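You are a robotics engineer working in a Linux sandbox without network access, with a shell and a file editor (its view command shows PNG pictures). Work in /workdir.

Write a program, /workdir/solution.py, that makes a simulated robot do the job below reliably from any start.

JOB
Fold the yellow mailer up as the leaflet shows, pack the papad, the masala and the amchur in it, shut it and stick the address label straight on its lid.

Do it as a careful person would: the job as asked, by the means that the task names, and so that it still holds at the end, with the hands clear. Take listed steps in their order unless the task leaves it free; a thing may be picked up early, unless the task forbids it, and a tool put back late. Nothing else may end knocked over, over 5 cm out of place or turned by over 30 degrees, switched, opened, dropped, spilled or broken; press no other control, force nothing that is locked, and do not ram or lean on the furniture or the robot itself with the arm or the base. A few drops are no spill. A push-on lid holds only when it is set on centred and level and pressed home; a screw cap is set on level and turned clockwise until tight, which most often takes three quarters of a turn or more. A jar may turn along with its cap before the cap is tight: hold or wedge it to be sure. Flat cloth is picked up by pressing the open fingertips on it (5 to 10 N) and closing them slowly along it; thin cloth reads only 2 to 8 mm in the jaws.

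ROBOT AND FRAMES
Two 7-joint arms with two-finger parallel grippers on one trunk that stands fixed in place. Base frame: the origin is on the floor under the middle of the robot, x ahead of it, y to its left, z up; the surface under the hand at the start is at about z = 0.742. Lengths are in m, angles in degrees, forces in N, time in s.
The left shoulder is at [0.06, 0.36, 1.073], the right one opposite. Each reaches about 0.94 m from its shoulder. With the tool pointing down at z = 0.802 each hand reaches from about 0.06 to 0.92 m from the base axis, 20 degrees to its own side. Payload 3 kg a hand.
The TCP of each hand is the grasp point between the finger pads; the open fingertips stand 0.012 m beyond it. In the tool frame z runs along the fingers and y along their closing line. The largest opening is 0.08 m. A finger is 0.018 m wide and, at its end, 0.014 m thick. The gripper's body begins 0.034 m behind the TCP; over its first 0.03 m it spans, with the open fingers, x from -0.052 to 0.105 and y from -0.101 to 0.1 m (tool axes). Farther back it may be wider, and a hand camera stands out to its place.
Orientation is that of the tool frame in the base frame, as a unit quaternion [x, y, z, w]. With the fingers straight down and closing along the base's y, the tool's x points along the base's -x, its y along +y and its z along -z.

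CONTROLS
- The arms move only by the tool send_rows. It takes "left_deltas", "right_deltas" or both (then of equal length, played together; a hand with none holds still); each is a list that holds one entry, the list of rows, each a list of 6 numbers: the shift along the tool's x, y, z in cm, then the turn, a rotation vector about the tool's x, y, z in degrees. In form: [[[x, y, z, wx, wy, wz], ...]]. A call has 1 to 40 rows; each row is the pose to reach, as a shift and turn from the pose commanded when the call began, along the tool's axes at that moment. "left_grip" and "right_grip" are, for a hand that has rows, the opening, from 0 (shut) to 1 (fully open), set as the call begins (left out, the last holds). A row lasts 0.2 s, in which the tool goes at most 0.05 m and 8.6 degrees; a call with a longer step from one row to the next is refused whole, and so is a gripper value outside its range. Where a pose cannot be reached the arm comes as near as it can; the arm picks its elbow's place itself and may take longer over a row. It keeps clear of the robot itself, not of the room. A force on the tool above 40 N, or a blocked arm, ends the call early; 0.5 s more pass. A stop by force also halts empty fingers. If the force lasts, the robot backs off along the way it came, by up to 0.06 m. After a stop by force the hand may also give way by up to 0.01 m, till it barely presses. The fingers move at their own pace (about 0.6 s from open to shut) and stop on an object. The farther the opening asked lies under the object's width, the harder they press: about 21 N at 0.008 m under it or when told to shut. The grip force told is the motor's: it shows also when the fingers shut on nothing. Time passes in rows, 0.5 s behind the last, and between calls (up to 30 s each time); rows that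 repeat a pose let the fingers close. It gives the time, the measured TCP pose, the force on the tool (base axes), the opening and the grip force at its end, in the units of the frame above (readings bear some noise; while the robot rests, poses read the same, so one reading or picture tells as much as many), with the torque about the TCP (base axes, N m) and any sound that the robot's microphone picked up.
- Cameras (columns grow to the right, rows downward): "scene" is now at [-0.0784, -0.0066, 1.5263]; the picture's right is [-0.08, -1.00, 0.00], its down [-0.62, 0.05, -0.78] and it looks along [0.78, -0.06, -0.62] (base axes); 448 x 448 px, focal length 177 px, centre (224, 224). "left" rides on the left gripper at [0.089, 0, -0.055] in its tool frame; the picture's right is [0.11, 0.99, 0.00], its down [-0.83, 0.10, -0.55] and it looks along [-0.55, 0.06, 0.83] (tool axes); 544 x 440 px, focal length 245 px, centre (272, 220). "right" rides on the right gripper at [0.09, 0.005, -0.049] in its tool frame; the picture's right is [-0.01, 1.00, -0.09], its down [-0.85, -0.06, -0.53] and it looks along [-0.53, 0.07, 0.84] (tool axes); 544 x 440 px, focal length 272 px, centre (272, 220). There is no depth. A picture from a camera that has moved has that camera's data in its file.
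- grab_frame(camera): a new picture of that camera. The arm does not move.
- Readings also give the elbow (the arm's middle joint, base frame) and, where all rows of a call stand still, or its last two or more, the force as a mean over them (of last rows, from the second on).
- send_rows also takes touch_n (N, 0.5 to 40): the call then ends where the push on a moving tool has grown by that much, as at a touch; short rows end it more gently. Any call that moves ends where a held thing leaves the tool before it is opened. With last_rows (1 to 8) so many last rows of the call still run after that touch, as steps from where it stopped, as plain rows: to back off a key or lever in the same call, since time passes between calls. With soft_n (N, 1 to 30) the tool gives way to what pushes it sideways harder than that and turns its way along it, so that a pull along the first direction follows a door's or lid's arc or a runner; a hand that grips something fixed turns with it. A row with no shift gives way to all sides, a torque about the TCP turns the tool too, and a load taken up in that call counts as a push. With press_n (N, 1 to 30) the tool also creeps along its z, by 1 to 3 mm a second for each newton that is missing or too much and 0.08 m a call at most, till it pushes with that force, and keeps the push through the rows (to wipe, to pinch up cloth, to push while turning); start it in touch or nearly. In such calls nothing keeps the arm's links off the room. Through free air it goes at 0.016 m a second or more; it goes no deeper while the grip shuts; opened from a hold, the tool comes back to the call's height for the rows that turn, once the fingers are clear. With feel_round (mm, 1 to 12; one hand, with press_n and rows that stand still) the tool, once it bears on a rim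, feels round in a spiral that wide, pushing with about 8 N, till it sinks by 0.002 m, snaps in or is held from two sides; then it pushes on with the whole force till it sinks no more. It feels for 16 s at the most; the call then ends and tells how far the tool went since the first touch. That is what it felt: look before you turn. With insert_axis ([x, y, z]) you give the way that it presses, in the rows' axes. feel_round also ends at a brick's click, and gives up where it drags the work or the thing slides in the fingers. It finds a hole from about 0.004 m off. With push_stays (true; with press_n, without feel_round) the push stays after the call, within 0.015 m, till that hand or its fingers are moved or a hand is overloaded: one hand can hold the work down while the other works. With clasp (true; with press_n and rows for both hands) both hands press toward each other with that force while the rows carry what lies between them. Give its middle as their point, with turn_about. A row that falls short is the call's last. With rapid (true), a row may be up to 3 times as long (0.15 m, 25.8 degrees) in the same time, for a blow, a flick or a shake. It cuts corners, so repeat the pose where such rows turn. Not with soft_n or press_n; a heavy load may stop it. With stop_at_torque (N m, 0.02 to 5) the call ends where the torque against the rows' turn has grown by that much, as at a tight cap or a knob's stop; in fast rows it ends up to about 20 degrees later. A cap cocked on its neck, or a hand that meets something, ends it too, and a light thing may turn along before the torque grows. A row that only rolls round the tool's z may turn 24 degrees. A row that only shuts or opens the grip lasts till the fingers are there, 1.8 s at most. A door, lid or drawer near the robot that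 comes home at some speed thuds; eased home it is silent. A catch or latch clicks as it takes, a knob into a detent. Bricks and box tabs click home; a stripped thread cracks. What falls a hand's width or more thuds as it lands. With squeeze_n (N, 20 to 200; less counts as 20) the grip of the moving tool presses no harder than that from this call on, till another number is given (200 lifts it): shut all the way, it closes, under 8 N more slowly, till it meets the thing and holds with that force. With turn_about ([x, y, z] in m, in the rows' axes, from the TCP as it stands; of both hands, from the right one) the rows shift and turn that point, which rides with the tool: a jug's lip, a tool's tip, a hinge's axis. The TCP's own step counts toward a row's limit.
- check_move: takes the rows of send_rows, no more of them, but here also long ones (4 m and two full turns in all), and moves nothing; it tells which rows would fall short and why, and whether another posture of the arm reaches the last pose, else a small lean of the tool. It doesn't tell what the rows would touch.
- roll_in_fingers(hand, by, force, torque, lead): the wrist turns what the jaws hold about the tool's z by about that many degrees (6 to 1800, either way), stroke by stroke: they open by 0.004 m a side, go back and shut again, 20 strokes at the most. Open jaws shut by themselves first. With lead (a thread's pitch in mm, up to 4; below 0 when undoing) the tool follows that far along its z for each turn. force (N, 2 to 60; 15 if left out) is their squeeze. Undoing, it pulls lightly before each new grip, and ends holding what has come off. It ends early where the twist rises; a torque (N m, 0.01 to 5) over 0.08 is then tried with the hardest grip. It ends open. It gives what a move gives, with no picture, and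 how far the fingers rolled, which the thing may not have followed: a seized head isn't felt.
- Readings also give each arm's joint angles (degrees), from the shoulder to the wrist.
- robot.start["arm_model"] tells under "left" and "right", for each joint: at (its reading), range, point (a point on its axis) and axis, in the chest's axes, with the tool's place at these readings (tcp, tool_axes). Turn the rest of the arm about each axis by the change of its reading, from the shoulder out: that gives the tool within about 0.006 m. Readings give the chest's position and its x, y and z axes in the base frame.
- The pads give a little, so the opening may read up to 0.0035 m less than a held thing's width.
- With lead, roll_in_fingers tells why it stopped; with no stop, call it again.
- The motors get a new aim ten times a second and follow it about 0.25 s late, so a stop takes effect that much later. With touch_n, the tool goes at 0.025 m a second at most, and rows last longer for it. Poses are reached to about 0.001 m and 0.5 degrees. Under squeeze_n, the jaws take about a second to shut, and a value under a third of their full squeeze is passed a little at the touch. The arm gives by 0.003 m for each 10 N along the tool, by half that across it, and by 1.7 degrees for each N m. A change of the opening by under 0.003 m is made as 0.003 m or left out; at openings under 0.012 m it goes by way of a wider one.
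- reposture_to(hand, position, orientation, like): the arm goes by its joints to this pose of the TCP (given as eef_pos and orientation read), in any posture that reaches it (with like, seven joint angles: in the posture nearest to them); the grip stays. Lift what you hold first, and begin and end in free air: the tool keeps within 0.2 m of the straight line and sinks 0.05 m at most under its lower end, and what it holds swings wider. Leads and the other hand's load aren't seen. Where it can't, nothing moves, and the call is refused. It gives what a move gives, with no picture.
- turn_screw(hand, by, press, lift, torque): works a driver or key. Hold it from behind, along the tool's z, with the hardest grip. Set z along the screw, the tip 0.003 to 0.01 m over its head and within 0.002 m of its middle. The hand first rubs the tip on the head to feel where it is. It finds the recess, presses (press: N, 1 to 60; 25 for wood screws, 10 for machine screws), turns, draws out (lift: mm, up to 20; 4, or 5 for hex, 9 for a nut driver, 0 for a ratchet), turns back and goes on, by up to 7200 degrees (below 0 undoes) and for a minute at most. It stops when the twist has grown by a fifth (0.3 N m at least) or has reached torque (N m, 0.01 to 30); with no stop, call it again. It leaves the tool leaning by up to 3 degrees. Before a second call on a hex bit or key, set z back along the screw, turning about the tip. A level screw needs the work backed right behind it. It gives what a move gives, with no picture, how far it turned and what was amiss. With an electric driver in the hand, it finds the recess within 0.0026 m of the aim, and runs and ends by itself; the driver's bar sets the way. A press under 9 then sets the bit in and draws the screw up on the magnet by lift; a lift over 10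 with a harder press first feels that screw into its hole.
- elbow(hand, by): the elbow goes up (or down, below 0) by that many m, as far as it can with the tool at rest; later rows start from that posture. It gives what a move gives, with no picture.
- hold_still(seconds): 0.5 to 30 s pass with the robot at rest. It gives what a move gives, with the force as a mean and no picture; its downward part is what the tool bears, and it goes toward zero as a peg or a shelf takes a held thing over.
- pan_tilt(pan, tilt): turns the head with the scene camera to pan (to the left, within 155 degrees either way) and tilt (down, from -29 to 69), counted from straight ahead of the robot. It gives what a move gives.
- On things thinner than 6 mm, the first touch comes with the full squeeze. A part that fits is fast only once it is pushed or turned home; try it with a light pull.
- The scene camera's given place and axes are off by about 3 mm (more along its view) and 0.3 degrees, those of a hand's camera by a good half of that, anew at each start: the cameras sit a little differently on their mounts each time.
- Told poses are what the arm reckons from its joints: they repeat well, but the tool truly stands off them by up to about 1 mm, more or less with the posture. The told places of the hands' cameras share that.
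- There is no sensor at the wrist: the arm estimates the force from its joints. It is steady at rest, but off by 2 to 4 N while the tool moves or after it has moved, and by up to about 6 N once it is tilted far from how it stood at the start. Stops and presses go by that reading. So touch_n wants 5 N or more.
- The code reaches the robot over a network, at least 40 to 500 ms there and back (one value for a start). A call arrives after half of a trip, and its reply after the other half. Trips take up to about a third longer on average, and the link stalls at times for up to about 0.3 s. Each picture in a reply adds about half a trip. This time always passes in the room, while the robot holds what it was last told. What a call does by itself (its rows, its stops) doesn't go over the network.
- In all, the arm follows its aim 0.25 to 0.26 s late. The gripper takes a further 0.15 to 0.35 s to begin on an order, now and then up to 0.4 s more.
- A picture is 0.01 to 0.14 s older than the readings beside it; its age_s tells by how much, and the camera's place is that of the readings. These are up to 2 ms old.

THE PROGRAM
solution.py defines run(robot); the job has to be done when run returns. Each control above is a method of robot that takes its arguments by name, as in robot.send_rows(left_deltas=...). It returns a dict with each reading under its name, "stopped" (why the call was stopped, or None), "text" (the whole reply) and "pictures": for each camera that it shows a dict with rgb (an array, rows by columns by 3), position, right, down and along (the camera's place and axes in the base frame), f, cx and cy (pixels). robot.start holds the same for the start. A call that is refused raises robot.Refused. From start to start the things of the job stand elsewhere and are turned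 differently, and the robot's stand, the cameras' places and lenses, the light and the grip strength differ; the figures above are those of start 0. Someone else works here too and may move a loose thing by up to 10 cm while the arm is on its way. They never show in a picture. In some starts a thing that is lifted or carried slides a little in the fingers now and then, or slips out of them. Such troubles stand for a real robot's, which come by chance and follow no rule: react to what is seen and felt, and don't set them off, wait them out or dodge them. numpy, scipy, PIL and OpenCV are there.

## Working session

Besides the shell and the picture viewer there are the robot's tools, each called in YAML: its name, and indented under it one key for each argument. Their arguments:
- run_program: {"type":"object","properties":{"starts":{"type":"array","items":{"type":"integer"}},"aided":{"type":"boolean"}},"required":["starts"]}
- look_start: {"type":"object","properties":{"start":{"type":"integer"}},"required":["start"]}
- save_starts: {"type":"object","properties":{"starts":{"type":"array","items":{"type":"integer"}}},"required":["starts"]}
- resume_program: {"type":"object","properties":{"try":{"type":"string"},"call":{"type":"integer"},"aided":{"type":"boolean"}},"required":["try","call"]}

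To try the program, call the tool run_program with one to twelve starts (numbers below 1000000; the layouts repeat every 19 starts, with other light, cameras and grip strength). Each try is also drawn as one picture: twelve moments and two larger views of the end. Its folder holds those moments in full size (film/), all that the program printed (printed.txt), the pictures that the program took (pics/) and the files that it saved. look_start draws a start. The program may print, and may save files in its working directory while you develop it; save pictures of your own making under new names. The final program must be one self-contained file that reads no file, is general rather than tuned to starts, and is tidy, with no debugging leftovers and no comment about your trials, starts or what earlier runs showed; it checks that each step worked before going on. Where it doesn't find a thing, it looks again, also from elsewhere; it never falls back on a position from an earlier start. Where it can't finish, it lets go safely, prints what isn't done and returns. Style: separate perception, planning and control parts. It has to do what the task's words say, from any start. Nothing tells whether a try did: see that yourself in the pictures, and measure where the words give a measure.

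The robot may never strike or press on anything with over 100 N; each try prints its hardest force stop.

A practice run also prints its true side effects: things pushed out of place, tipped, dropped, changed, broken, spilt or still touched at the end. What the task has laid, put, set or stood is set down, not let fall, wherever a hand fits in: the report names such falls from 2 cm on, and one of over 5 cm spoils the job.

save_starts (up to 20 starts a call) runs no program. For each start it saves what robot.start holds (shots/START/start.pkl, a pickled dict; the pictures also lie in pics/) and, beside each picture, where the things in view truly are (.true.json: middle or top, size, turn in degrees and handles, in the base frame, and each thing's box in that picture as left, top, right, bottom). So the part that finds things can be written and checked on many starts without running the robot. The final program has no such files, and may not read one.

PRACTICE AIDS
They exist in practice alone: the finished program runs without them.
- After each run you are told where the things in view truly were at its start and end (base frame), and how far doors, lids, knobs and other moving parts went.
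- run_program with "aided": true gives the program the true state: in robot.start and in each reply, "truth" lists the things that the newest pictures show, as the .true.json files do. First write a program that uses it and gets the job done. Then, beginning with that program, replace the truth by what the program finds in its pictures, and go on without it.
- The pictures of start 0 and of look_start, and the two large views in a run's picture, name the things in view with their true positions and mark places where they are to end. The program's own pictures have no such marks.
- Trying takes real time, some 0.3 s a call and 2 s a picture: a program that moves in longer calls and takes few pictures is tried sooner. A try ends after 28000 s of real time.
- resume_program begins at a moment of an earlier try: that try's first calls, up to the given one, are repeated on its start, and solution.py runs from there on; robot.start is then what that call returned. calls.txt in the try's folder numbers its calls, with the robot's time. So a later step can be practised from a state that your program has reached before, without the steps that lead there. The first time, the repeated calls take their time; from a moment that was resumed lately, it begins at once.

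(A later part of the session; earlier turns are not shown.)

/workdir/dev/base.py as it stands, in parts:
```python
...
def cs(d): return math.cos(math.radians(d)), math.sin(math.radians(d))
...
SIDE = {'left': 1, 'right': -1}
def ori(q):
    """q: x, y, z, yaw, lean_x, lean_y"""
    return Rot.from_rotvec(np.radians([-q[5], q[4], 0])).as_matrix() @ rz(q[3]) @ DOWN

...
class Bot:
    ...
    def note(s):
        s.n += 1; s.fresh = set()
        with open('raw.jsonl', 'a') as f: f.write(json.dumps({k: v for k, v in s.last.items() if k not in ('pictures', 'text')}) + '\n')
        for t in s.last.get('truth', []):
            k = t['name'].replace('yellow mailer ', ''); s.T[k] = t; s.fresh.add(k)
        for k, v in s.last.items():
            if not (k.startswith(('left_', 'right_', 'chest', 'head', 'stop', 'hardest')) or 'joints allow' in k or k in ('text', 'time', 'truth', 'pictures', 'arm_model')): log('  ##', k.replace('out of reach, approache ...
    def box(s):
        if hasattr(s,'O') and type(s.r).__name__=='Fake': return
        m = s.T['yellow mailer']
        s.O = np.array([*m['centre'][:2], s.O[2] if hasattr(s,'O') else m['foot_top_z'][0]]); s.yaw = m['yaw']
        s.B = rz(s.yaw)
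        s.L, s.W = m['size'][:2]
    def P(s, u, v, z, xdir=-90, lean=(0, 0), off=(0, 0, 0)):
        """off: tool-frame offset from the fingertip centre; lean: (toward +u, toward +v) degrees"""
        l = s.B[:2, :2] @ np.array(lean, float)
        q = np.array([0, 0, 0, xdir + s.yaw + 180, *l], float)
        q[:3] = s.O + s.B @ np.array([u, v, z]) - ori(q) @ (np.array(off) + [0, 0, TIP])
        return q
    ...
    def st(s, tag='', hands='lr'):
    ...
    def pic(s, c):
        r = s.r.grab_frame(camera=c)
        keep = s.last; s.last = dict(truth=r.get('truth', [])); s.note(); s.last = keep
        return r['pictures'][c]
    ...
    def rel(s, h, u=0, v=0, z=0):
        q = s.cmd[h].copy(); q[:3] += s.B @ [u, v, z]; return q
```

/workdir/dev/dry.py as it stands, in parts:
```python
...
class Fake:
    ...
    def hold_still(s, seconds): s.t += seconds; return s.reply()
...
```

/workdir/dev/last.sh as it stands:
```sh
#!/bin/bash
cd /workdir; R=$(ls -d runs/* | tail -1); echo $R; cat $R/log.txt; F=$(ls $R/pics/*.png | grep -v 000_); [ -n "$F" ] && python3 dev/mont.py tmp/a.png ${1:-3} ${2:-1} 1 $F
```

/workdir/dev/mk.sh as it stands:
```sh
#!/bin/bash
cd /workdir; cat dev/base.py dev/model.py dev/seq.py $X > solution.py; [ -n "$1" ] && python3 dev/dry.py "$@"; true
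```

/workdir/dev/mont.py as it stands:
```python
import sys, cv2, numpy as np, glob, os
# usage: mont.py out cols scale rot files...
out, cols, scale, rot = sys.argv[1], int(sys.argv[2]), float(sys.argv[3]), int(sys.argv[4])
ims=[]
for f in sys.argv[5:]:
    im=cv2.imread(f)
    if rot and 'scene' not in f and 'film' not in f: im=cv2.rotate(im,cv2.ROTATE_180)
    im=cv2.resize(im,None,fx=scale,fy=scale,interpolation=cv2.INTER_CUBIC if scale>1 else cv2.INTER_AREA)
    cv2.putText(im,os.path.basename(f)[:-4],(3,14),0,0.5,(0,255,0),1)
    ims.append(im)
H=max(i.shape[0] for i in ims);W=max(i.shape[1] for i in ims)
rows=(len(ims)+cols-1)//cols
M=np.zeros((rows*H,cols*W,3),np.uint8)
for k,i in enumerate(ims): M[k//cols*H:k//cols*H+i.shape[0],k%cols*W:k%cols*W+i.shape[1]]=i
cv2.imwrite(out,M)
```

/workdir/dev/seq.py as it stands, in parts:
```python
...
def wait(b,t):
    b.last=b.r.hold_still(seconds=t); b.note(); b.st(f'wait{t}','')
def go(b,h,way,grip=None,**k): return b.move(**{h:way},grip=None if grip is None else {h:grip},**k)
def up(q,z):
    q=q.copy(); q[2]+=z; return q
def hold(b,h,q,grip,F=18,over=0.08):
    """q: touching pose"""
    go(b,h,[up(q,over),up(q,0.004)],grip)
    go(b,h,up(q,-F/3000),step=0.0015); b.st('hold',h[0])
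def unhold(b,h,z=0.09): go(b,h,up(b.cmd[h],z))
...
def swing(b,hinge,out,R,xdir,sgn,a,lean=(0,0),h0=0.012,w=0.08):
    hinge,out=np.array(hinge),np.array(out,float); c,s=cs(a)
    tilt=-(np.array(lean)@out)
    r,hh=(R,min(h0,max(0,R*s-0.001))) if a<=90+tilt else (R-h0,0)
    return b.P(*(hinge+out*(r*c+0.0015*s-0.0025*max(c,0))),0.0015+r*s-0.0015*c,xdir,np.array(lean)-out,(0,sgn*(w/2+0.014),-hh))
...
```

```bash
cd /workdir && cat > dev/x.py <<'EOF'
def ears(b,h):
    s=-SIDE[h]; e=b.L/2-0.0033; nm='right' if s>0 else 'left'
    for t,wall in ((-1,'front'),(1,'back')):
        c,sn=cs(69); a0=-28 if t<0 else -16
        along=np.array([0,t*c,sn]); inward=np.array([0,-t*sn,c]); side=np.array([s,0,0.])
        def E(a,r=0.45*b.W-0.010):
            c,sn=cs(a); d=side*c+inward*sn; n=-side*sn+inward*c
            k=np.interp(a,(0,70),(1,0)); lean=(0,5) if t<0 else (s*10*k,-20-14*k); xd=-90+(t>0)*s*20*k
            m=ori(b.P(0,0,0,xd,lean)).T@b.B@n
            p=np.array([s*e,t*b.W/2,0.0015])+along*(0.69*b.H+0.003)+d*r-n*(0.0015+0.009*abs(m[0])+0.007*abs(m[1])+max(0,m[2])*0.013)
            return b.P(*p,xd,lean,(0,s*0.047,-0.011))
        q=E(a0); q[:3]+=b.B@[s*0.035,0,0]
        go(b,h,[up(q,0.02)+np.r_[b.B@[s*0.03,0,0],0,0,0],q],1); b.st('near')
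        for i,a in enumerate(np.linspace(a0,134,13)):
            go(b,h,E(a)); b.st(f'ear{a:.0f}',h[0])
            if i in (0,3,6): b.pic(h)
        go(b,h,[E(a) for a in range(118,55,-18)]); b.st('rel','')
        go(b,h,b.rel(h,u=s*0.04))
def run(robot):
    b = Bot(robot); b.box(); b.H=0.056; b.O[2]=0.7377; P=b.P
    go(b,'left',P(-0.2,0,0.1))
    hold(b,'left',b.P(-b.L/2-0.036,0,0.003,-90,(0,0)),1,14,0.04)
    unhold(b,'right',0.04); b.box()
    ears(b,'right')
EOF
X=dev/x.py dev/mk.sh 3 runs/026_start3 20
```

```text
time 50 calls 36
```

resume_program:
  try: "runs/026_start3"
  call: 43
  aided: true

```text
start 3: the program ran to its end; ended at 185 s after 42 calls; force stops 0; side effects: parcel is still touched; parcel left inner is still touched; picture: runs/030_start3/film.png
truly, at the start (base frame, m): yellow mailer middle [0.543, 0.049, 0.739], turned -89.0 degrees; papad middle [0.458, 0.416, 0.747], turned 4.0 degrees; yellow mailer inside top [0.547, 0.049, 0.74], turned -89.0 degrees; masala middle [0.639, 0.458, 0.747], turned 0.0 degrees; amchur middle [0.612, 0.359, 0.747], turned 178.0 degrees; address label middle [0.703, -0.347, 0.813], turned -51.0 degrees; yellow mailer right inner wall middle [0.546, -0.129, 0.739], turned to -0.0 degrees (shut 90.0, open 0.0); yellow mailer right wall top middle [0.546, -0.098, 0.739], turned to -0.0 degrees (shut 90.0, open 0.0); yellow mailer right outer wall middle [0.545, -0.067, 0.739], turned to -0.0 degrees (shut 90.0, open 0.0); yellow mailer right back ear middle [0.624, -0.058, 0.739], turned to 0.0 degrees (shut 90.0, open 0.0); yellow mailer right front ear middle [0.466, -0.06, 0.739], turned to -0.0 degrees (shut 90.0, open 0.0); yellow mailer right lid wing middle [0.705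, -0.046, 0.739], turned to 0.0 degrees (shut 90.0, open 0.0); yellow mailer back wall middle [0.624, 0.05, 0.739], turned to -0.0 degrees (shut 90.0, open 0.0); yellow mailer front wall middle [0.463, 0.048, 0.739], turned to 0.0 degrees (shut 90.0, open 0.0); yellow mailer lid middle [0.703, 0.052, 0.739], turned to -0.0 degrees (shut 90.0, open 0.0); label feeder middle [0.738, -0.319, 0.775], turned -51.0 degrees
truly, at the end (base frame, m): yellow mailer middle [0.511, 0.043, 0.739], turned -55.0 degrees; papad middle [0.458, 0.416, 0.747], turned 4.0 degrees; yellow mailer inside top [0.514, 0.046, 0.74], turned -55.0 degrees; masala middle [0.639, 0.458, 0.747], turned 0.0 degrees; amchur middle [0.612, 0.359, 0.747], turned 178.0 degrees; address label middle [0.703, -0.347, 0.813], turned -51.0 degrees; yellow mailer left outer wall middle [0.444, 0.139, 0.739], turned to 0.0 degrees (shut 90.0, open 0.0); yellow mailer left wall top middle [0.427, 0.165, 0.739], turned to -0.1 degrees (shut 90.0, open 0.0); yellow mailer right inner wall middle [0.612, -0.103, 0.74], turned to 1.0 degrees (shut 90.0, open 0.0); yellow mailer left front ear middle [0.398, 0.097, 0.764], turned to -1.1 degrees (shut 90.0, open 0.0); yellow mailer left back ear middle [0.502, 0.169, 0.763], turned to -1.2 degrees (shut 90.0, open 0.0); yellow mailer left inner wall middle [0.409, 0.19, 0.739], turned to 0.1 degrees (shut 90.0, open 0.0); yellow mailer right wall top middle [0.595, -0.078, 0.739], turned to 0.7 degrees (shut 90.0, open 0.0); yellow mailer right outer wall middle [0.577, -0.052, 0.739], turned to 0.1 degrees (shut 90.0, open 0.0); yellow mailer right back ear middle [0.607, -0.011, 0.771], turned to 51.5 degrees (shut 90.0, open 0.0); yellow mailer left lid wing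 middle [0.534, 0.178, 0.837], turned to 1.4 degrees (shut 90.0, open 0.0)
truly, parts that move: yellow mailer right inner wall turns from 90 (shut) to 0 (open) degrees: -0 at the start, -0 to 3.3 on the way, 1 at the end; yellow mailer right wall top turns from 90 (shut) to 0 (open) degrees: -0 at the start, -0.1 to 5 on the way, 0.7 at the end; yellow mailer right outer wall turns from 90 (shut) to 0 (open) degrees: -0 at the start, -11 to 0.1 on the way, 0.1 at the end; yellow mailer right back ear turns from 90 (shut) to 0 (open) degrees: 0 at the start, -1.4 to 104 on the way, 51.5 at the end; yellow mailer right front ear turns from 90 (shut) to 0 (open) degrees: -0 at the start, -1.2 to 95.3 on the way, 50.3 at the end; yellow mailer right lid wing turns from 90 (shut) to 0 (open) degrees: 0 at the start, 0 to 0 on the way, 0 at the end; yellow mailer back wall turns from 90 (shut) to 0 (open) degrees: -0 at the start, -0 to 69.1 on the way, 69.1 at the end; yellow mailer front wall turns from 90 (shut) to 0 (open) degrees: 0 at the start, 0 to 69.6 on the way, 69.6 at the end
```

```bash
cd /workdir && dev/last.sh 3 0.8
```

```text
runs/030_start3
[3] hold l:-124.5,0.2,2.8 F-2.3,-1.5,14.3 w80 M1,1,1 y0 t0 | b? f?
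[5] near l:-125.1,-0.6,2.8 F-2.1,-1.9,14.0 w80 r:194.6,-95.7,14.5 F1.7,-0.5,2.0 w80 M0,0,1 y0 t0 | b? f?
[6] ear-28 r:159.2,-96.1,14.2 F2.4,-0.2,1.5 w80 M0,0,1 y0 t0 | b? f?
[8] ear-14 r:165.5,-88.4,16.5 F2.3,1.4,2.1 w80 M0,0,1 y0 t0 | b? f?
[9] ear-1 r:169.5,-79.4,20.9 F1.4,-1.2,1.7 w80 M0,0,1 y1 t0 | b? f? rfe=4
[10] ear12 r:171.2,-72.3,23.9 F-0.1,-3.2,2.4 w80 M0,0,1 y1 t0 | b? f? rfe=5
[12] ear26 r:171.2,-64.6,26.5 F2.5,-0.5,2.2 w80 M0,0,1 y1 t0 | b? f? rfe=9
[13] ear40 r:169.0,-55.8,29.5 F4.5,-2.1,2.1 w80 M0,0,1 y1 t0 | b? f? rfe=12
[14] ear53 r:165.0,-48.5,32.4 F4.1,-3.2,2.2 w80 M0,0,1 y1 t0 | b? f? rfe=19
[16] ear66 r:159.1,-42.2,35.2 F6.5,-3.2,1.6 w80 M0,0,3 y1 t1 | b? f? rfe=36 ri=2 ro=-5 rt=2
[17] ear80 r:154.2,-37.1,38.1 F11.9,-2.3,4.1 w78 M-0,1,5 y1 t2 | b? f? lo=2 rfe=46 ri=3 ro=-10 rt=4
[18] ear94 r:148.2,-34.8,39.2 F19.5,-3.5,2.8 w78 M-4,3,5 y1 t3 | b? f? lo=3 rfe=52 ri=3 ro=-11 rt=5
[19] ear107 r:142.8,-33.6,40.8 F23.7,-4.0,4.7 w77 M-6,4,5 y2 t3 | b? f? lo=3 rfe=61 ri=3 ro=-11 rt=5
[20] ear120 r:130.4,-32.4,38.6 F13.5,-2.6,2.1 w79 M-9,4,3 y2 t1 | b? f? rfe=95
[21] ear134 r:126.8,-34.1,39.4 F22.0,-3.0,6.3 w78 M-11,3,3 y1 t1 | b? f? rfe=95
[22] rel M-10,4,1 y2 t0 | b? f? rfe=50
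[24] near l:-125.1,0.6,2.7 F-2.8,0.7,12.8 w80 r:196.9,104.5,22.3 F0.6,-0.1,2.5 w80 M-10,4,1 y1 t0 | b? f? rfe?
[25] ear-16 r:166.9,105.2,24.1 F9.7,-1.2,4.6 w79 M-12,5,1 y3 t0 | b? f? rbe=3 rfe?
[27] ear-4 r:166.8,99.1,25.8 F6.6,-0.4,4.0 w80 M-12,5,1 y3 t0 | b? f? rbe=8 rfe?
[28] ear9 r:167.2,89.8,26.7 F1.5,0.3,4.2 w80 M-12,5,1 y3 t0 | b? f? rbe=14 rfe?
[29] ear22 r:168.3,79.4,27.0 F1.2,-0.0,3.5 w80 M-12,5,1 y3 t0 | b? f? rbe=18 rfe?
[31] ear34 r:167.7,69.3,30.3 F2.0,1.5,2.4 w80 M-12,5,2 y3 t0 | b? f? rbe=25 rfe?
[32] ear46 r:165.0,58.9,31.9 F2.1,-0.5,0.5 w80 M-12,5,1 y3 t0 | b? f? rbe=36 rfe?
[33] ear59 r:160.5,49.0,35.2 F1.7,-1.8,4.2 w80 M-11,5,1 y3 t0 | b? f? rbe=45 rfe?
[35] ear72 r:154.0,40.4,37.1 F2.3,-0.4,2.4 w80 M-11,5,1 y3 t0 | b? f? rbe=56 rfe=50
[36] ear84 r:145.4,37.2,38.5 F2.6,-2.1,2.7 w80 M-11,5,1 y3 t0 | b? f? rbe=68 rfe=50
[37] ear96 r:137.7,34.9,39.1 F2.7,-2.1,2.9 w80 M-11,5,1 y3 t0 | b? f? rbe=78 rfe=50
[38] ear109 r:132.1,33.8,39.4 F0.9,-1.5,2.8 w80 M-11,5,1 y3 t0 | b? f? rbe=85 rfe=50
[39] ear122 r:126.1,33.3,40.0 F1.6,1.6,1.3 w80 M-11,5,1 y3 t0 | b? f? rbe=92 rfe=50
[40] ear134 r:118.7,34.8,38.8 F1.5,0.6,1.0 w80 M-11,5,1 y3 t0 | b? f? rbe=104 rfe=50
[41] rel M-11,5,1 y3 t0 | b? f? rbe=52 rfe=50
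```

View /workdir/tmp/a.png

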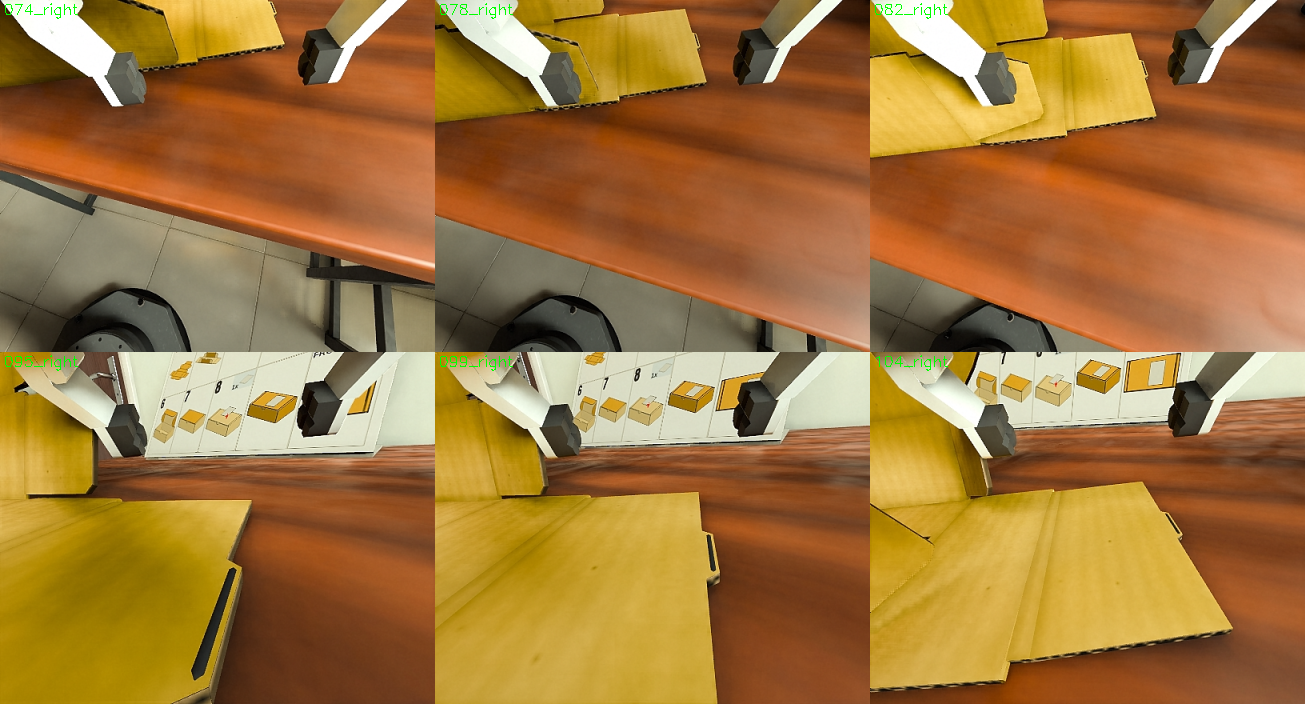

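```bash
cd /workdir && python3 - <<'EOF'
import glob,json
lo={}
for f in sorted(glob.glob('runs/*/raw.jsonl')):
    for i,l in enumerate(open(f)):
        for t in json.loads(l).get('truth',[]):
            if 'now' in t:
                k=t['name'][14:]
                a=lo.setdefault(k,[(0,''),(0,'')])
                a[0]=min(a[0],(t['now'],f[5:8]+f':{i}')); a[1]=max(a[1],(t['now'],f[5:8]+f':{i}'))
for k,v in lo.items(): print(k,v)
r=[json.loads(l) for l in open('runs/030_start3/raw.jsonl')][5]
for t in r['truth'][:1]+[t for t in r['truth'] if 'now' in t][:1]: print(t)
EOF
grep -h "l=-" runs/*/log.txt | cut -c1-220 | head; tail -n 14 runs/027_start3/log.txt | cut -c1-230
```

```text
right back ear [(-3.0, '026:13'), (105.7, '029:10')]
right outer wall [(-11.0, '030:18'), (7.0, '029:30')]
right wall top [(-0.5, '029:16'), (21.5, '009:10')]
right inner wall [(-0.1, '023:54'), (42.3, '009:10')]
back wall [(0, ''), (138.0, '026:13')]
right lid wing [(-0.1, '029:35'), (0.0, '030:33')]
right front ear [(-17.2, '020:16'), (126.5, '029:6')]
lid [(-1.3, '023:30'), (38.7, '023:32')]
front wall [(0, ''), (146.1, '020:16')]
left inner wall [(-1.5, '024:47'), (103.3, '027:27')]
left outer wall [(0, ''), (97.4, '023:78')]
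left back ear [(-3.2, '026:13'), (126.8, '027:14')]
left wall top [(-0.4, '020:3'), (61.2, '027:22')]
left front ear [(-17.2, '020:16'), (146.5, '028:20')]
left lid wing [(0, ''), (8.4, '023:38')]
tuck flap [(-0.1, '024:10'), (0.0, '026:20')]
{'name': 'yellow mailer', 'centre': [0.513, 0.031, 0.739], 'size': [0.177, 0.106, 0.003], 'yaw': -58.0, 'tilt': 0, 'foot_top_z': [0.737, 0.741]}
{'name': 'yellow mailer left outer wall', 'centre': [0.45, 0.129, 0.739], 'moves': 'turns', 'axis': [0.84, 0.54, 0.0], 'pivot': [0.465, 0.105, 0.739], 'now': -0.0, 'shut_open': [90.0, 0.0]}
[9] rel M7,0,1 y3 t0 | b=68 f=69 lfe=53
[12] ear l:-167.2,62.7,35.4 F-3.0,-0.7,0.9 w80 M7,0,1 y3 t0 | b=78 f=69 lbe=25 lfe=53
[13] ear l:-142.7,34.2,42.1 F-1.7,-1.8,0.3 w80 M7,0,1 y3 t0 | b=78 f=69 lbe=76 lfe=53
[14] ear l:-122.0,31.3,42.2 F-3.0,-1.8,1.1 w80 M7,0,1 y3 t0 | b=79 f=69 lbe=127 lfe=53
[15] rel M7,0,1 y3 t0 | b=69 f=69 lbe=64 lfe=53
[17] touch l:-266.1,-20.8,0.0 F-0.1,-1.9,6.7 w80 M0,0,1 y0 t0 | b=69 f=69 lbe=64 lfe=53
[18] edge l:-257.7,-21.2,0.6 F-4.8,-1.1,4.4 w79 r:118.8,-5.0,2.0 F6.7,-3.6,25.0 w80 M0,0,1 y0 t0 | b=69 f=69 lbe=64 lfe=53
[19] p25 l:-253.8,-21.1,22.6 F-4.9,-0.2,-0.3 w79 r:118.8,-5.0,2.0 F6.8,-3.3,24.8 w80 M0,0,1 y0 t0 | b=69 f=69 lbe=64 lfe=53 li=7 lo=4 lt=8
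[20] p74 l:-218.8,-21.3,58.8 F-1.2,-1.9,1.7 w80 r:118.8,-4.9,2.0 F6.7,-3.6,24.9 w80 M0,0,1 y0 t0 | b=69 f=69 lbe=64 lfe=53 li=22 lo=2 lt=49
[21] lo45 l:-172.8,-21.0,80.8 F0.1,0.2,1.6 w80 M0,0,1 y0 t0 | b=69 f=67 lbe=64 lfe=55 li=21 lo=33 lt=55
[22] lo86 l:-107.0,-21.0,75.9 F-1.0,0.6,2.0 w80 M0,0,1 y0 t0 | b=62 f=59 lbe=78 lfe=77 li=19 lo=70 lt=61
[23] be90 l:-96.6,-21.0,59.4 F0.2,-0.6,4.7 w80 M0,0,1 y0 t0 | b=62 f=58 lbe=80 lfe=80 li=39 lo=73 lt=61
[25] be115 l:-94.3,-20.9,48.5 F1.2,-1.4,6.0 w80 M0,0,1 y0 t0 | b? f=59 lbe? lfe=82 li=79 lo=78 lt=37
[26] be140 l:-95.6,-20.7,44.8 F12.1,-1.6,16.0 w80 M-1,-0,1 y0 t0 | b? f=59 lbe? lfe=85 li=103 lo=83 lt=19
```

```bash
cd /workdir && tail -n 9 runs/023_start3/log.txt | cut -c1-200; echo; tail -n 8 runs/024_start3/log.txt | cut -c1-200; sed -n '/^def run/,$p' runs/027_start3/solution.py | tail -8; tail -n 16 runs/027_start3/calls.txt | cut -c1-120
```

```text
[78] roll l:-62.9,-9.4,55.4 F1.9,0.5,9.8 w35 M3,9,1 y-1 t0 | lbe=102 lfe=106 li=74 lo=97 lt=19
STOP in row 8 (left hand): the force on the tool passed its limit at 46 N (the readings are from after the stop); the commanded pose is now the mea
[79] roll l:-63.5,-8.2,55.6 F3.0,0.1,6.3 w34 M3,10,1 y-1 t0 | lbe=102 lfe=104 li=75 lo=97 lt=20
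STOP in row 10 (left hand): the force on the tool passed its limit at 42 N (the readings are from after the stop); the commanded pose is now the me
[80] roll l:-68.1,-6.2,58.0 F-1.7,0.0,10.1 w37 M5,11,1 y-1 t0 | lbe=90 lfe=88 li=74 lo=88 lt=27
STOP in row 10 (left hand): the force on the tool passed its limit at 43 N (the readings are from after the stop); the commanded pose is now the me
[81] shut l:-72.9,-4.4,60.8 F-1.0,-0.0,6.2 w25 M10,12,1 y-2 t0 | lbe=101 lfe=102 li=70 lo=96 lt=28
[82] open l:-71.4,-4.0,62.3 F-0.0,-0.2,1.3 w40 M12,12,1 y-1 t0 | lbe=90 lfe=88 li=68 lo=88 lt=27
[83]  M13,12,1 y-1 t0 | lfe=75 li=54 lo=53 lt=21

[57] roll110 l:-78.0,-18.7,52.2 F-1.6,2.8,6.4 w36 M1,-3,1 y1 t0 | f=69 lfe=68 lo=3 lt=7
[58] roll130 l:-82.2,-20.2,42.6 F-0.4,-0.1,1.8 w36 M1,-4,1 y2 t0 | f=70 lfe=61 lo=3 lt=7
[59] roll l:-76.7,-19.1,33.1 F-2.4,1.6,3.4 w36 M0,-7,1 y3 t0 | f=77 lfe=64 lo=3 lt=7
[61] roll l:-80.1,-19.7,28.9 F-1.1,-0.5,0.3 w24 M1,-9,1 y4 t0 | lfe=66 lo=3 lt=7
[62] roll l:-80.5,-19.7,23.0 F-1.6,0.8,2.1 w24 M1,-9,1 y4 t0 | lfe=66 lo=3 lt=7
[64] shut l:-85.0,-20.2,21.1 F0.5,1.5,-0.6 w0 M1,-11,1 y5 t0 | lfe=74 lo=3 lt=7
[65] open l:-85.0,-20.3,21.2 F0.7,1.2,-0.5 w40 M1,-11,1 y5 t0 | lfe=74 lo=3 lt=7
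[66]  M1,-11,1 y5 t0 | f=70 lfe=74 lo=3 lt=7
    hold(b,'right',b.P(b.L/2+0.082,0,0.003,-90),0.35,14); b.box()
    ears(b,'left'); b.pic('left'); b.box(); side(b,'left')
def run(robot):
    b = Bot(robot); b.box(); b.H=0.056; b.O[2]=0.7377; P=b.P
    unhold(b,'right',0.012)
    hold(b,'right',b.P(b.L/2+0.036,0,0.003,-90,(0,0)),1,20,0.012); b.box()
    go(b,'left',P(-0.22,0,0.12))
    ears(b,'left'); b.box(); side(b,'left')
55 161.9 s send_rows
56 163.9 s send_rows
57 165.7 s send_rows
58 167.7 s send_rows
59 169.3 s send_rows
60 172.5 s send_rows
61 174.0 s send_rows
62 175.8 s send_rows
63 178.0 s send_rows
64 180.0 s send_rows
65 182.2 s send_rows
66 183.7 s send_rows
67 184.0 s grab_frame
68 185.8 s send_rows
69 187.2 s send_rows
70 187.4 s grab_frame
```

```bash
cd /workdir && grep -l wait runs/*/log.txt; for r in 019 020 021; do echo $r; cut -c1-190 runs/${r}_start3/log.txt | head -24; done
```

```text
runs/006_start0/log.txt
runs/010_start3/log.txt
runs/011_start3/log.txt
runs/018_start3/log.txt
runs/019_start3/log.txt
runs/020_start3/log.txt
019
[1] rel r:49.9,-150.0,23.6 F-1.1,0.1,2.5 w80 M0,0,1 y0 t0 | fw=62
[2] wait15 M0,0,1 y0 t0 | fw=62
STOP in row 5 (left hand): the force on the tool passed its limit at 40 N (the readings are from after the stop); the commanded pose is now the mea
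[5] hold l:-168.9,2.0,3.6 F4.2,1.6,13.3 w64 r:50.6,-149.5,23.7 F-0.8,1.1,3.1 w80 M-119,51,1 y31 t0 | fw=19 lfe=-2
[6] fold120 r:50.5,-86.9,39.2 F0.5,1.3,3.3 w80 M-119,51,1 y31 t0 | fw=18 lfe=-2
[7] rel r:50.8,-149.7,23.3 F0.7,3.2,1.4 w80 M-119,51,1 y31 t0 | fw=17
[8] fold120 r:50.3,-87.4,39.4 F0.7,-1.1,2.4 w80 M-119,51,1 y31 t0 | fw=16
[9] wait30 M-119,51,1 y31 t0 | fw=12
[10] rel r:50.2,-149.2,23.3 F-1.6,0.7,1.3 w80 M-119,51,1 y31 t0 | fw=12
[11] fold140 r:50.1,-75.1,30.4 F1.0,-0.8,0.5 w80 M-119,51,1 y31 t0 | fw=12
[12] rel r:50.5,-149.4,23.7 F1.4,-0.4,0.8 w80 M-119,51,1 y31 t0 | fw=12
[13] fold155 r:49.9,-69.1,21.5 F-1.0,0.2,3.5 w80 M-119,51,1 y31 t0 | fw=12
[14] rel r:50.3,-146.9,27.1 F2.3,1.0,3.1 w80 M-119,51,1 y31 t0 | fw=11
[15] fold170 r:50.5,-65.2,11.1 F2.5,1.2,1.1 w80 M-119,51,1 y31 t0 | fw=11
[16] rel r:50.3,-149.8,23.3 F0.2,1.6,4.3 w80 M-119,51,1 y31 t0 | fw=11
[17] fold180 r:50.5,-64.5,3.4 F0.1,-0.9,1.2 w80 M-119,51,1 y31 t0 | fw=11
[18] rel r:49.5,-149.7,23.6 F1.2,0.8,1.6 w80 M-119,51,1 y31 t0 | fw=11
[19] wait30 M-119,51,1 y31 t0 | fw=11
020
[1] rel r:49.9,-150.0,23.6 F-1.1,0.1,2.5 w80 M0,0,1 y0 t0 | fw=62
[2] wait15 M0,0,1 y0 t0 | fw=62
STOP in row 21 (left hand): the force on the tool passed its limit at 44 N (the readings are from after the stop); the commanded pose is now the me
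[4] hold l:-180.4,0.3,2.9 F-2.1,-6.2,17.0 w64 r:50.2,-149.8,23.7 F0.1,-0.1,0.2 w80 M0,0,1 y0 t0 | fw=62
[5] fold120 r:50.2,-87.2,40.5 F2.6,-3.5,3.6 w80 M-1,4,1 y1 t0 | fw=113
[6] rel r:49.9,-150.3,24.0 F0.8,1.1,1.5 w80 M-1,4,1 y1 t0 | fw=63
[7] fold120 r:49.9,-87.0,40.8 F-2.8,-2.5,3.1 w80 M-1,4,1 y1 t0 | fw=114
[8] wait30 M0,4,1 y1 t0 | fw=113
[9] rel r:50.3,-149.7,23.9 F0.5,0.7,3.4 w80 M0,4,1 y1 t0 | fw=66
[10] fold140 r:49.9,-74.9,32.7 F-2.0,-2.2,6.0 w80 M0,4,1 y1 t0 | fw=134
[11] rel r:50.0,-149.5,23.7 F1.9,0.4,2.0 w80 M0,4,1 y1 t0 | fw=72
[12] fold155 r:49.4,-69.5,27.1 F0.3,-7.0,13.5 w79 M-1,4,1 y1 t0 | fw=140 lfe=-5 rfe=-5
[13] rel r:49.9,-147.1,27.4 F-0.1,2.6,0.4 w80 M-1,4,1 y1 t0 | fw=77
[14] fold170 r:49.3,-64.7,21.6 F3.0,-11.2,27.1 w79 M-0,6,1 y2 t0 | fw=144 lfe=-11 rfe=-11
[15] rel r:50.3,-149.6,23.4 F1.3,1.6,3.4 w80 M-0,5,1 y2 t0 | fw=82 lfe=-4 rfe=-4
[16] fold180 r:49.4,-63.7,18.3 F3.8,-13.1,34.1 w79 M-0,6,1 y2 t0 | fw=146 lfe=-17 rfe=-17
[17] rel r:50.3,-150.7,23.5 F0.1,0.4,2.8 w80 M-0,6,1 y2 t0 | fw=84 lfe=-8 rfe=-8
[18] wait30 M-0,6,1 y2 t0 | fw=84 lfe=-8 rfe=-8
021
[3] hold r:116.8,0.1,2.4 F1.6,-0.2,6.7 w76 M0,0,1 y0 t0 |
[4] dragged r:116.4,-0.0,2.5 F1.3,0.3,5.1 w76 M-4,27,1 y-28 t0 |
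[8] hold l:-35.0,14.9,4.9 F-0.5,-5.3,15.9 w80 M0,0,1 y0 t0 |
[13] pried l:-34.4,16.1,5.1 F1.8,4.2,13.3 w80 r:35.1,-146.8,21.6 F-1.1,0.2,3.2 w80 M-0,4,1 y1 t0 | f=7
[14] off M-0,4,1 y1 t0 | f=7
[17] hold l:-75.2,15.5,4.9 F-1.9,-3.6,15.9 w80 M0,0,1 y0 t0 | f=7
[20] front l:-75.3,16.4,5.1 F-0.4,4.0,12.9 w80 r:60.0,-75.6,32.6 F-2.1,-1.9,7.5 w80 M1,3,1 y1 t0 | f=134
[21] rel M1,3,1 y1 t0 | f=69
[25] hold r:60.3,-4.9,3.7 F1.3,-2.8,13.2 w80 M-0,-1,1 y0 t0 | f=69
STOP in row 11 (left hand): the force on the tool passed its limit at 40 N (the readings are from after the stop); the commanded pose is now the me
[28] pried l:-108.4,216.6,57.1 F1.6,0.1,0.7 w80 r:60.5,-3.9,3.8 F-0.8,-0.5,5.0 w80 M3,-7,1 y0 t0 | f=69
[29] off M3,-7,1 y0 t0 | f=69
[31] back l:-94.3,175.9,113.9 F0.9,0.7,0.1 w80 r:60.3,-3.8,3.8 F-1.6,0.1,4.4 w80 M4,-6,1 y0 t0 | f=69
[32] rel M4,-6,1 y0 t0 | f=69
[36] hold r:174.4,1.4,5.2 F0.2,0.9,4.0 w68 M4,-6,1 y0 t0 |
[37] back l:-97.1,12.1,89.3 F0.2,0.7,1.0 w80 r:170.5,7.5,5.4 F0.8,-0.4,4.2 w68 M0,0,1 y0 t0 |
[38] rel M0,0,1 y0 t0 |
[41] dragged r:170.4,7.8,6.7 F-0.2,2.4,2.2 w68 M-16,19,1 y14 t0 | f=69
[45] hold r:163.9,1.1,4.0 F0.8,-0.4,3.8 w44 M0,0,1 y0 t0 | f=69
[47] ear l:-110.9,-34.5,39.2 F0.9,1.4,-0.4 w80 M32,45,1 y-4 t0 | f=69
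[48] rel M32,45,1 y-4 t0 | f=69
[51] ear l:-110.5,33.6,39.2 F0.6,-0.0,-0.6 w80 M32,45,1 y-4 t0 |
[52] rel M32,45,1 y-4 t0 |
[57] hold r:85.2,0.8,5.2 F0.2,1.9,2.5 w80 M0,0,1 y0 t0 | f=69
```

```bash
cd /workdir && cat > dev/x.py <<'EOF'
def run(robot):
    b = Bot(robot); b.box(); b.H=0.056; b.O[2]=0.7377; P=b.P
    go(b,'left',P(-0.2,0,0.1))
    hold(b,'left',b.P(-b.L/2-0.036,0.005,0.003,-90,(0,0)),1,20,0.04)
    unhold(b,'right',0.09); b.box()
    R=b.H-0.0015; hv=-b.W/2
    S=lambda a: swing(b,(0.06,hv),(0,-1),R,0,-1,a,(15,0))
    go(b,'right',[P(0.2,-0.15,0.1,-45),up(S(50),0.05),S(50)],1)
    def fold(t,top=144):
        go(b,'right',[S(a) for a in range(54,top+1,10)]); b.st('fold','r')
        for _ in range(t//30): b.last=b.r.hold_still(seconds=30); b.note()
        if t: b.st(f'held{t}','r')
        go(b,'right',[S(a) for a in range(top-10,49,-10)]); b.st('rel','')
    fold(0); fold(0); fold(0)
    fold(30); fold(30); fold(60); fold(120); wait(b,30)
EOF
X=dev/x.py dev/mk.sh 3 runs/026_start3 20
```

```text
time 324 calls 19
```

resume_program:
  try: "runs/026_start3"
  call: 43
  aided: true

```text
start 3: the program ran to its end; ended at 463 s after 28 calls; force stops 0; side effects: parcel is still touched; parcel left inner is still touched; picture: runs/031_start3/film.png
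truly, at the start (base frame, m): yellow mailer middle [0.543, 0.049, 0.739], turned -89.0 degrees; papad middle [0.458, 0.416, 0.747], turned 4.0 degrees; yellow mailer inside top [0.547, 0.049, 0.74], turned -89.0 degrees; masala middle [0.639, 0.458, 0.747], turned 0.0 degrees; amchur middle [0.612, 0.359, 0.747], turned 178.0 degrees; address label middle [0.703, -0.347, 0.813], turned -51.0 degrees; yellow mailer right inner wall middle [0.546, -0.129, 0.739], turned to -0.0 degrees (shut 90.0, open 0.0); yellow mailer right wall top middle [0.546, -0.098, 0.739], turned to -0.0 degrees (shut 90.0, open 0.0); yellow mailer right outer wall middle [0.545, -0.067, 0.739], turned to -0.0 degrees (shut 90.0, open 0.0); yellow mailer right back ear middle [0.624, -0.058, 0.739], turned to 0.0 degrees (shut 90.0, open 0.0); yellow mailer right front ear middle [0.466, -0.06, 0.739], turned to -0.0 degrees (shut 90.0, open 0.0); yellow mailer right lid wing middle [0.705, -0.046, 0.739], turned to 0.0 degrees (shut 90.0, open 0.0); yellow mailer back wall middle [0.624, 0.05, 0.739], turned to -0.0 degrees (shut 90.0, open 0.0); yellow mailer front wall middle [0.463, 0.048, 0.739], turned to 0.0 degrees (shut 90.0, open 0.0); yellow mailer lid middle [0.703, 0.052, 0.739], turned to -0.0 degrees (shut 90.0, open 0.0); label feeder middle [0.738, -0.319, 0.775], turned -51.0 degrees
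truly, at the end (base frame, m): yellow mailer middle [0.517, 0.031, 0.739], turned -56.0 degrees; papad middle [0.458, 0.416, 0.747], turned 4.0 degrees; yellow mailer inside top [0.521, 0.034, 0.74], turned -56.0 degrees; masala middle [0.639, 0.458, 0.747], turned 0.0 degrees; amchur middle [0.612, 0.359, 0.747], turned 178.0 degrees; yellow mailer left outer wall middle [0.452, 0.128, 0.739], turned to 0.0 degrees (shut 90.0, open 0.0); yellow mailer left wall top middle [0.435, 0.154, 0.739], turned to -0.1 degrees (shut 90.0, open 0.0); yellow mailer left inner wall middle [0.418, 0.179, 0.739], turned to 0.1 degrees (shut 90.0, open 0.0); yellow mailer left back ear middle [0.51, 0.156, 0.763], turned to -1.2 degrees (shut 90.0, open 0.0); yellow mailer left front ear middle [0.41, 0.09, 0.765], turned to -0.8 degrees (shut 90.0, open 0.0); yellow mailer front wall middle [0.47, 0.0, 0.766], turned to 83.5 degrees (shut 90.0, open 0.0); yellow mailer right front ear middle [0.53, -0.09, 0.765], turned to -0.8 degrees (shut 90.0, open 0.0); yellow mailer left lid wing middle [0.537, 0.162, 0.84], turned to 1.4 degrees (shut 90.0, open 0.0); yellow mailer back wall middle [0.57, 0.066, 0.765], turned to 68.6 degrees (shut 90.0, open 0.0); yellow mailer right outer wall middle [0.582, -0.065, 0.739], turned to 0.0 degrees (shut 90.0, open 0.0); yellow mailer lid middle [0.591, 0.081, 0.84], turned to 2.9 degrees (shut 90.0, open 0.0)
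truly, parts that move: yellow mailer right inner wall turns from 90 (shut) to 0 (open) degrees: -0 at the start, -0 to 0.1 on the way, 0 at the end; yellow mailer right wall top turns from 90 (shut) to 0 (open) degrees: -0 at the start, -0.1 to -0 on the way, -0 at the end; yellow mailer right outer wall turns from 90 (shut) to 0 (open) degrees: -0 at the start, -0 to -0 on the way, 0 at the end; yellow mailer right back ear turns from 90 (shut) to 0 (open) degrees: 0 at the start, -1.4 to 0 on the way, -1.4 at the end; yellow mailer right front ear turns from 90 (shut) to 0 (open) degrees: -0 at the start, -11.7 to -0 on the way, -0.8 at the end; yellow mailer right lid wing turns from 90 (shut) to 0 (open) degrees: 0 at the start, 0 to 0 on the way, 0 at the end; yellow mailer back wall turns from 90 (shut) to 0 (open) degrees: -0 at the start, -0 to 69.1 on the way, 68.6 at the end; yellow mailer front wall turns from 90 (shut) to 0 (open) degrees: 0 at the start, 0 to 140.3 on the way, 83.5 at the end
```

```bash
cd /workdir && dev/last.sh 3 0.8
```

```text
runs/031_start3
[3] hold l:-124.7,5.9,2.8 F-4.2,-4.0,18.9 w80 M1,1,1 y0 t0 | b? f?
[6] fold r:60.2,-75.4,26.0 F-1.0,-9.1,11.2 w79 M1,2,1 y1 t0 | b? f=140 lfe=-8 rfe=-8
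[7] rel M1,2,1 y1 t0 | b=69 f=74
[8] fold r:59.8,-75.0,25.8 F2.6,-6.6,11.2 w79 M1,3,1 y2 t0 | b? f=139 lfe=-7 rfe=-7
[9] rel M2,3,1 y1 t0 | b=69 f=77
[10] fold r:59.8,-75.3,26.1 F0.9,-6.3,9.1 w79 M1,3,1 y2 t0 | b? f=139 lfe=-7 rfe=-7
[11] rel M2,3,1 y1 t0 | b=69 f=78
[12] fold r:59.5,-75.3,25.5 F0.4,-6.6,8.8 w79 M2,3,1 y2 t0 | b? f=139 lfe=-7 rfe=-7
[13] held30 r:59.7,-74.8,25.3 F0.1,-4.7,7.5 w80 M1,3,1 y2 t0 | b? f=140 lfe=-12 rfe=-12
[14] rel M2,3,1 y2 t0 | b=69 f=84
[15] fold r:59.7,-75.4,25.5 F-0.8,-7.2,10.1 w79 M1,3,1 y2 t0 | b? f=139 lfe=-6 rfe=-6
[16] held30 r:59.7,-75.0,25.2 F-0.5,-5.2,9.0 w79 M1,4,1 y2 t0 | b? f=140 lfe=-11 rfe=-11
[17] rel M1,4,1 y2 t0 | b=69 f=84
[18] fold r:59.4,-75.2,25.4 F-0.0,-7.4,11.7 w79 M2,3,1 y2 t0 | b? f=139 lfe=-7 rfe=-7
[20] held60 r:59.8,-74.7,25.3 F0.7,-5.3,10.4 w80 M1,4,1 y2 t0 | b? f=140 lfe=-11 rfe=-11
[21] rel M1,4,1 y2 t0 | b=69 f=84
[22] fold r:59.5,-75.0,25.6 F-3.6,-8.5,10.6 w79 M1,4,1 y2 t0 | b? f=138 lfe=-6 rfe=-6
[26] held120 r:59.9,-74.2,25.4 F-2.6,-6.5,9.1 w80 M2,5,1 y2 t0 | b? f=140 lfe=-10 rfe=-10
[27] rel M1,4,1 y2 t0 | b=69 f=84
[28] wait30 M2,3,1 y2 t0 | b=69 f=84
ls: cannot access 'runs/031_start3/pics/*.png': No such file or directory
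```

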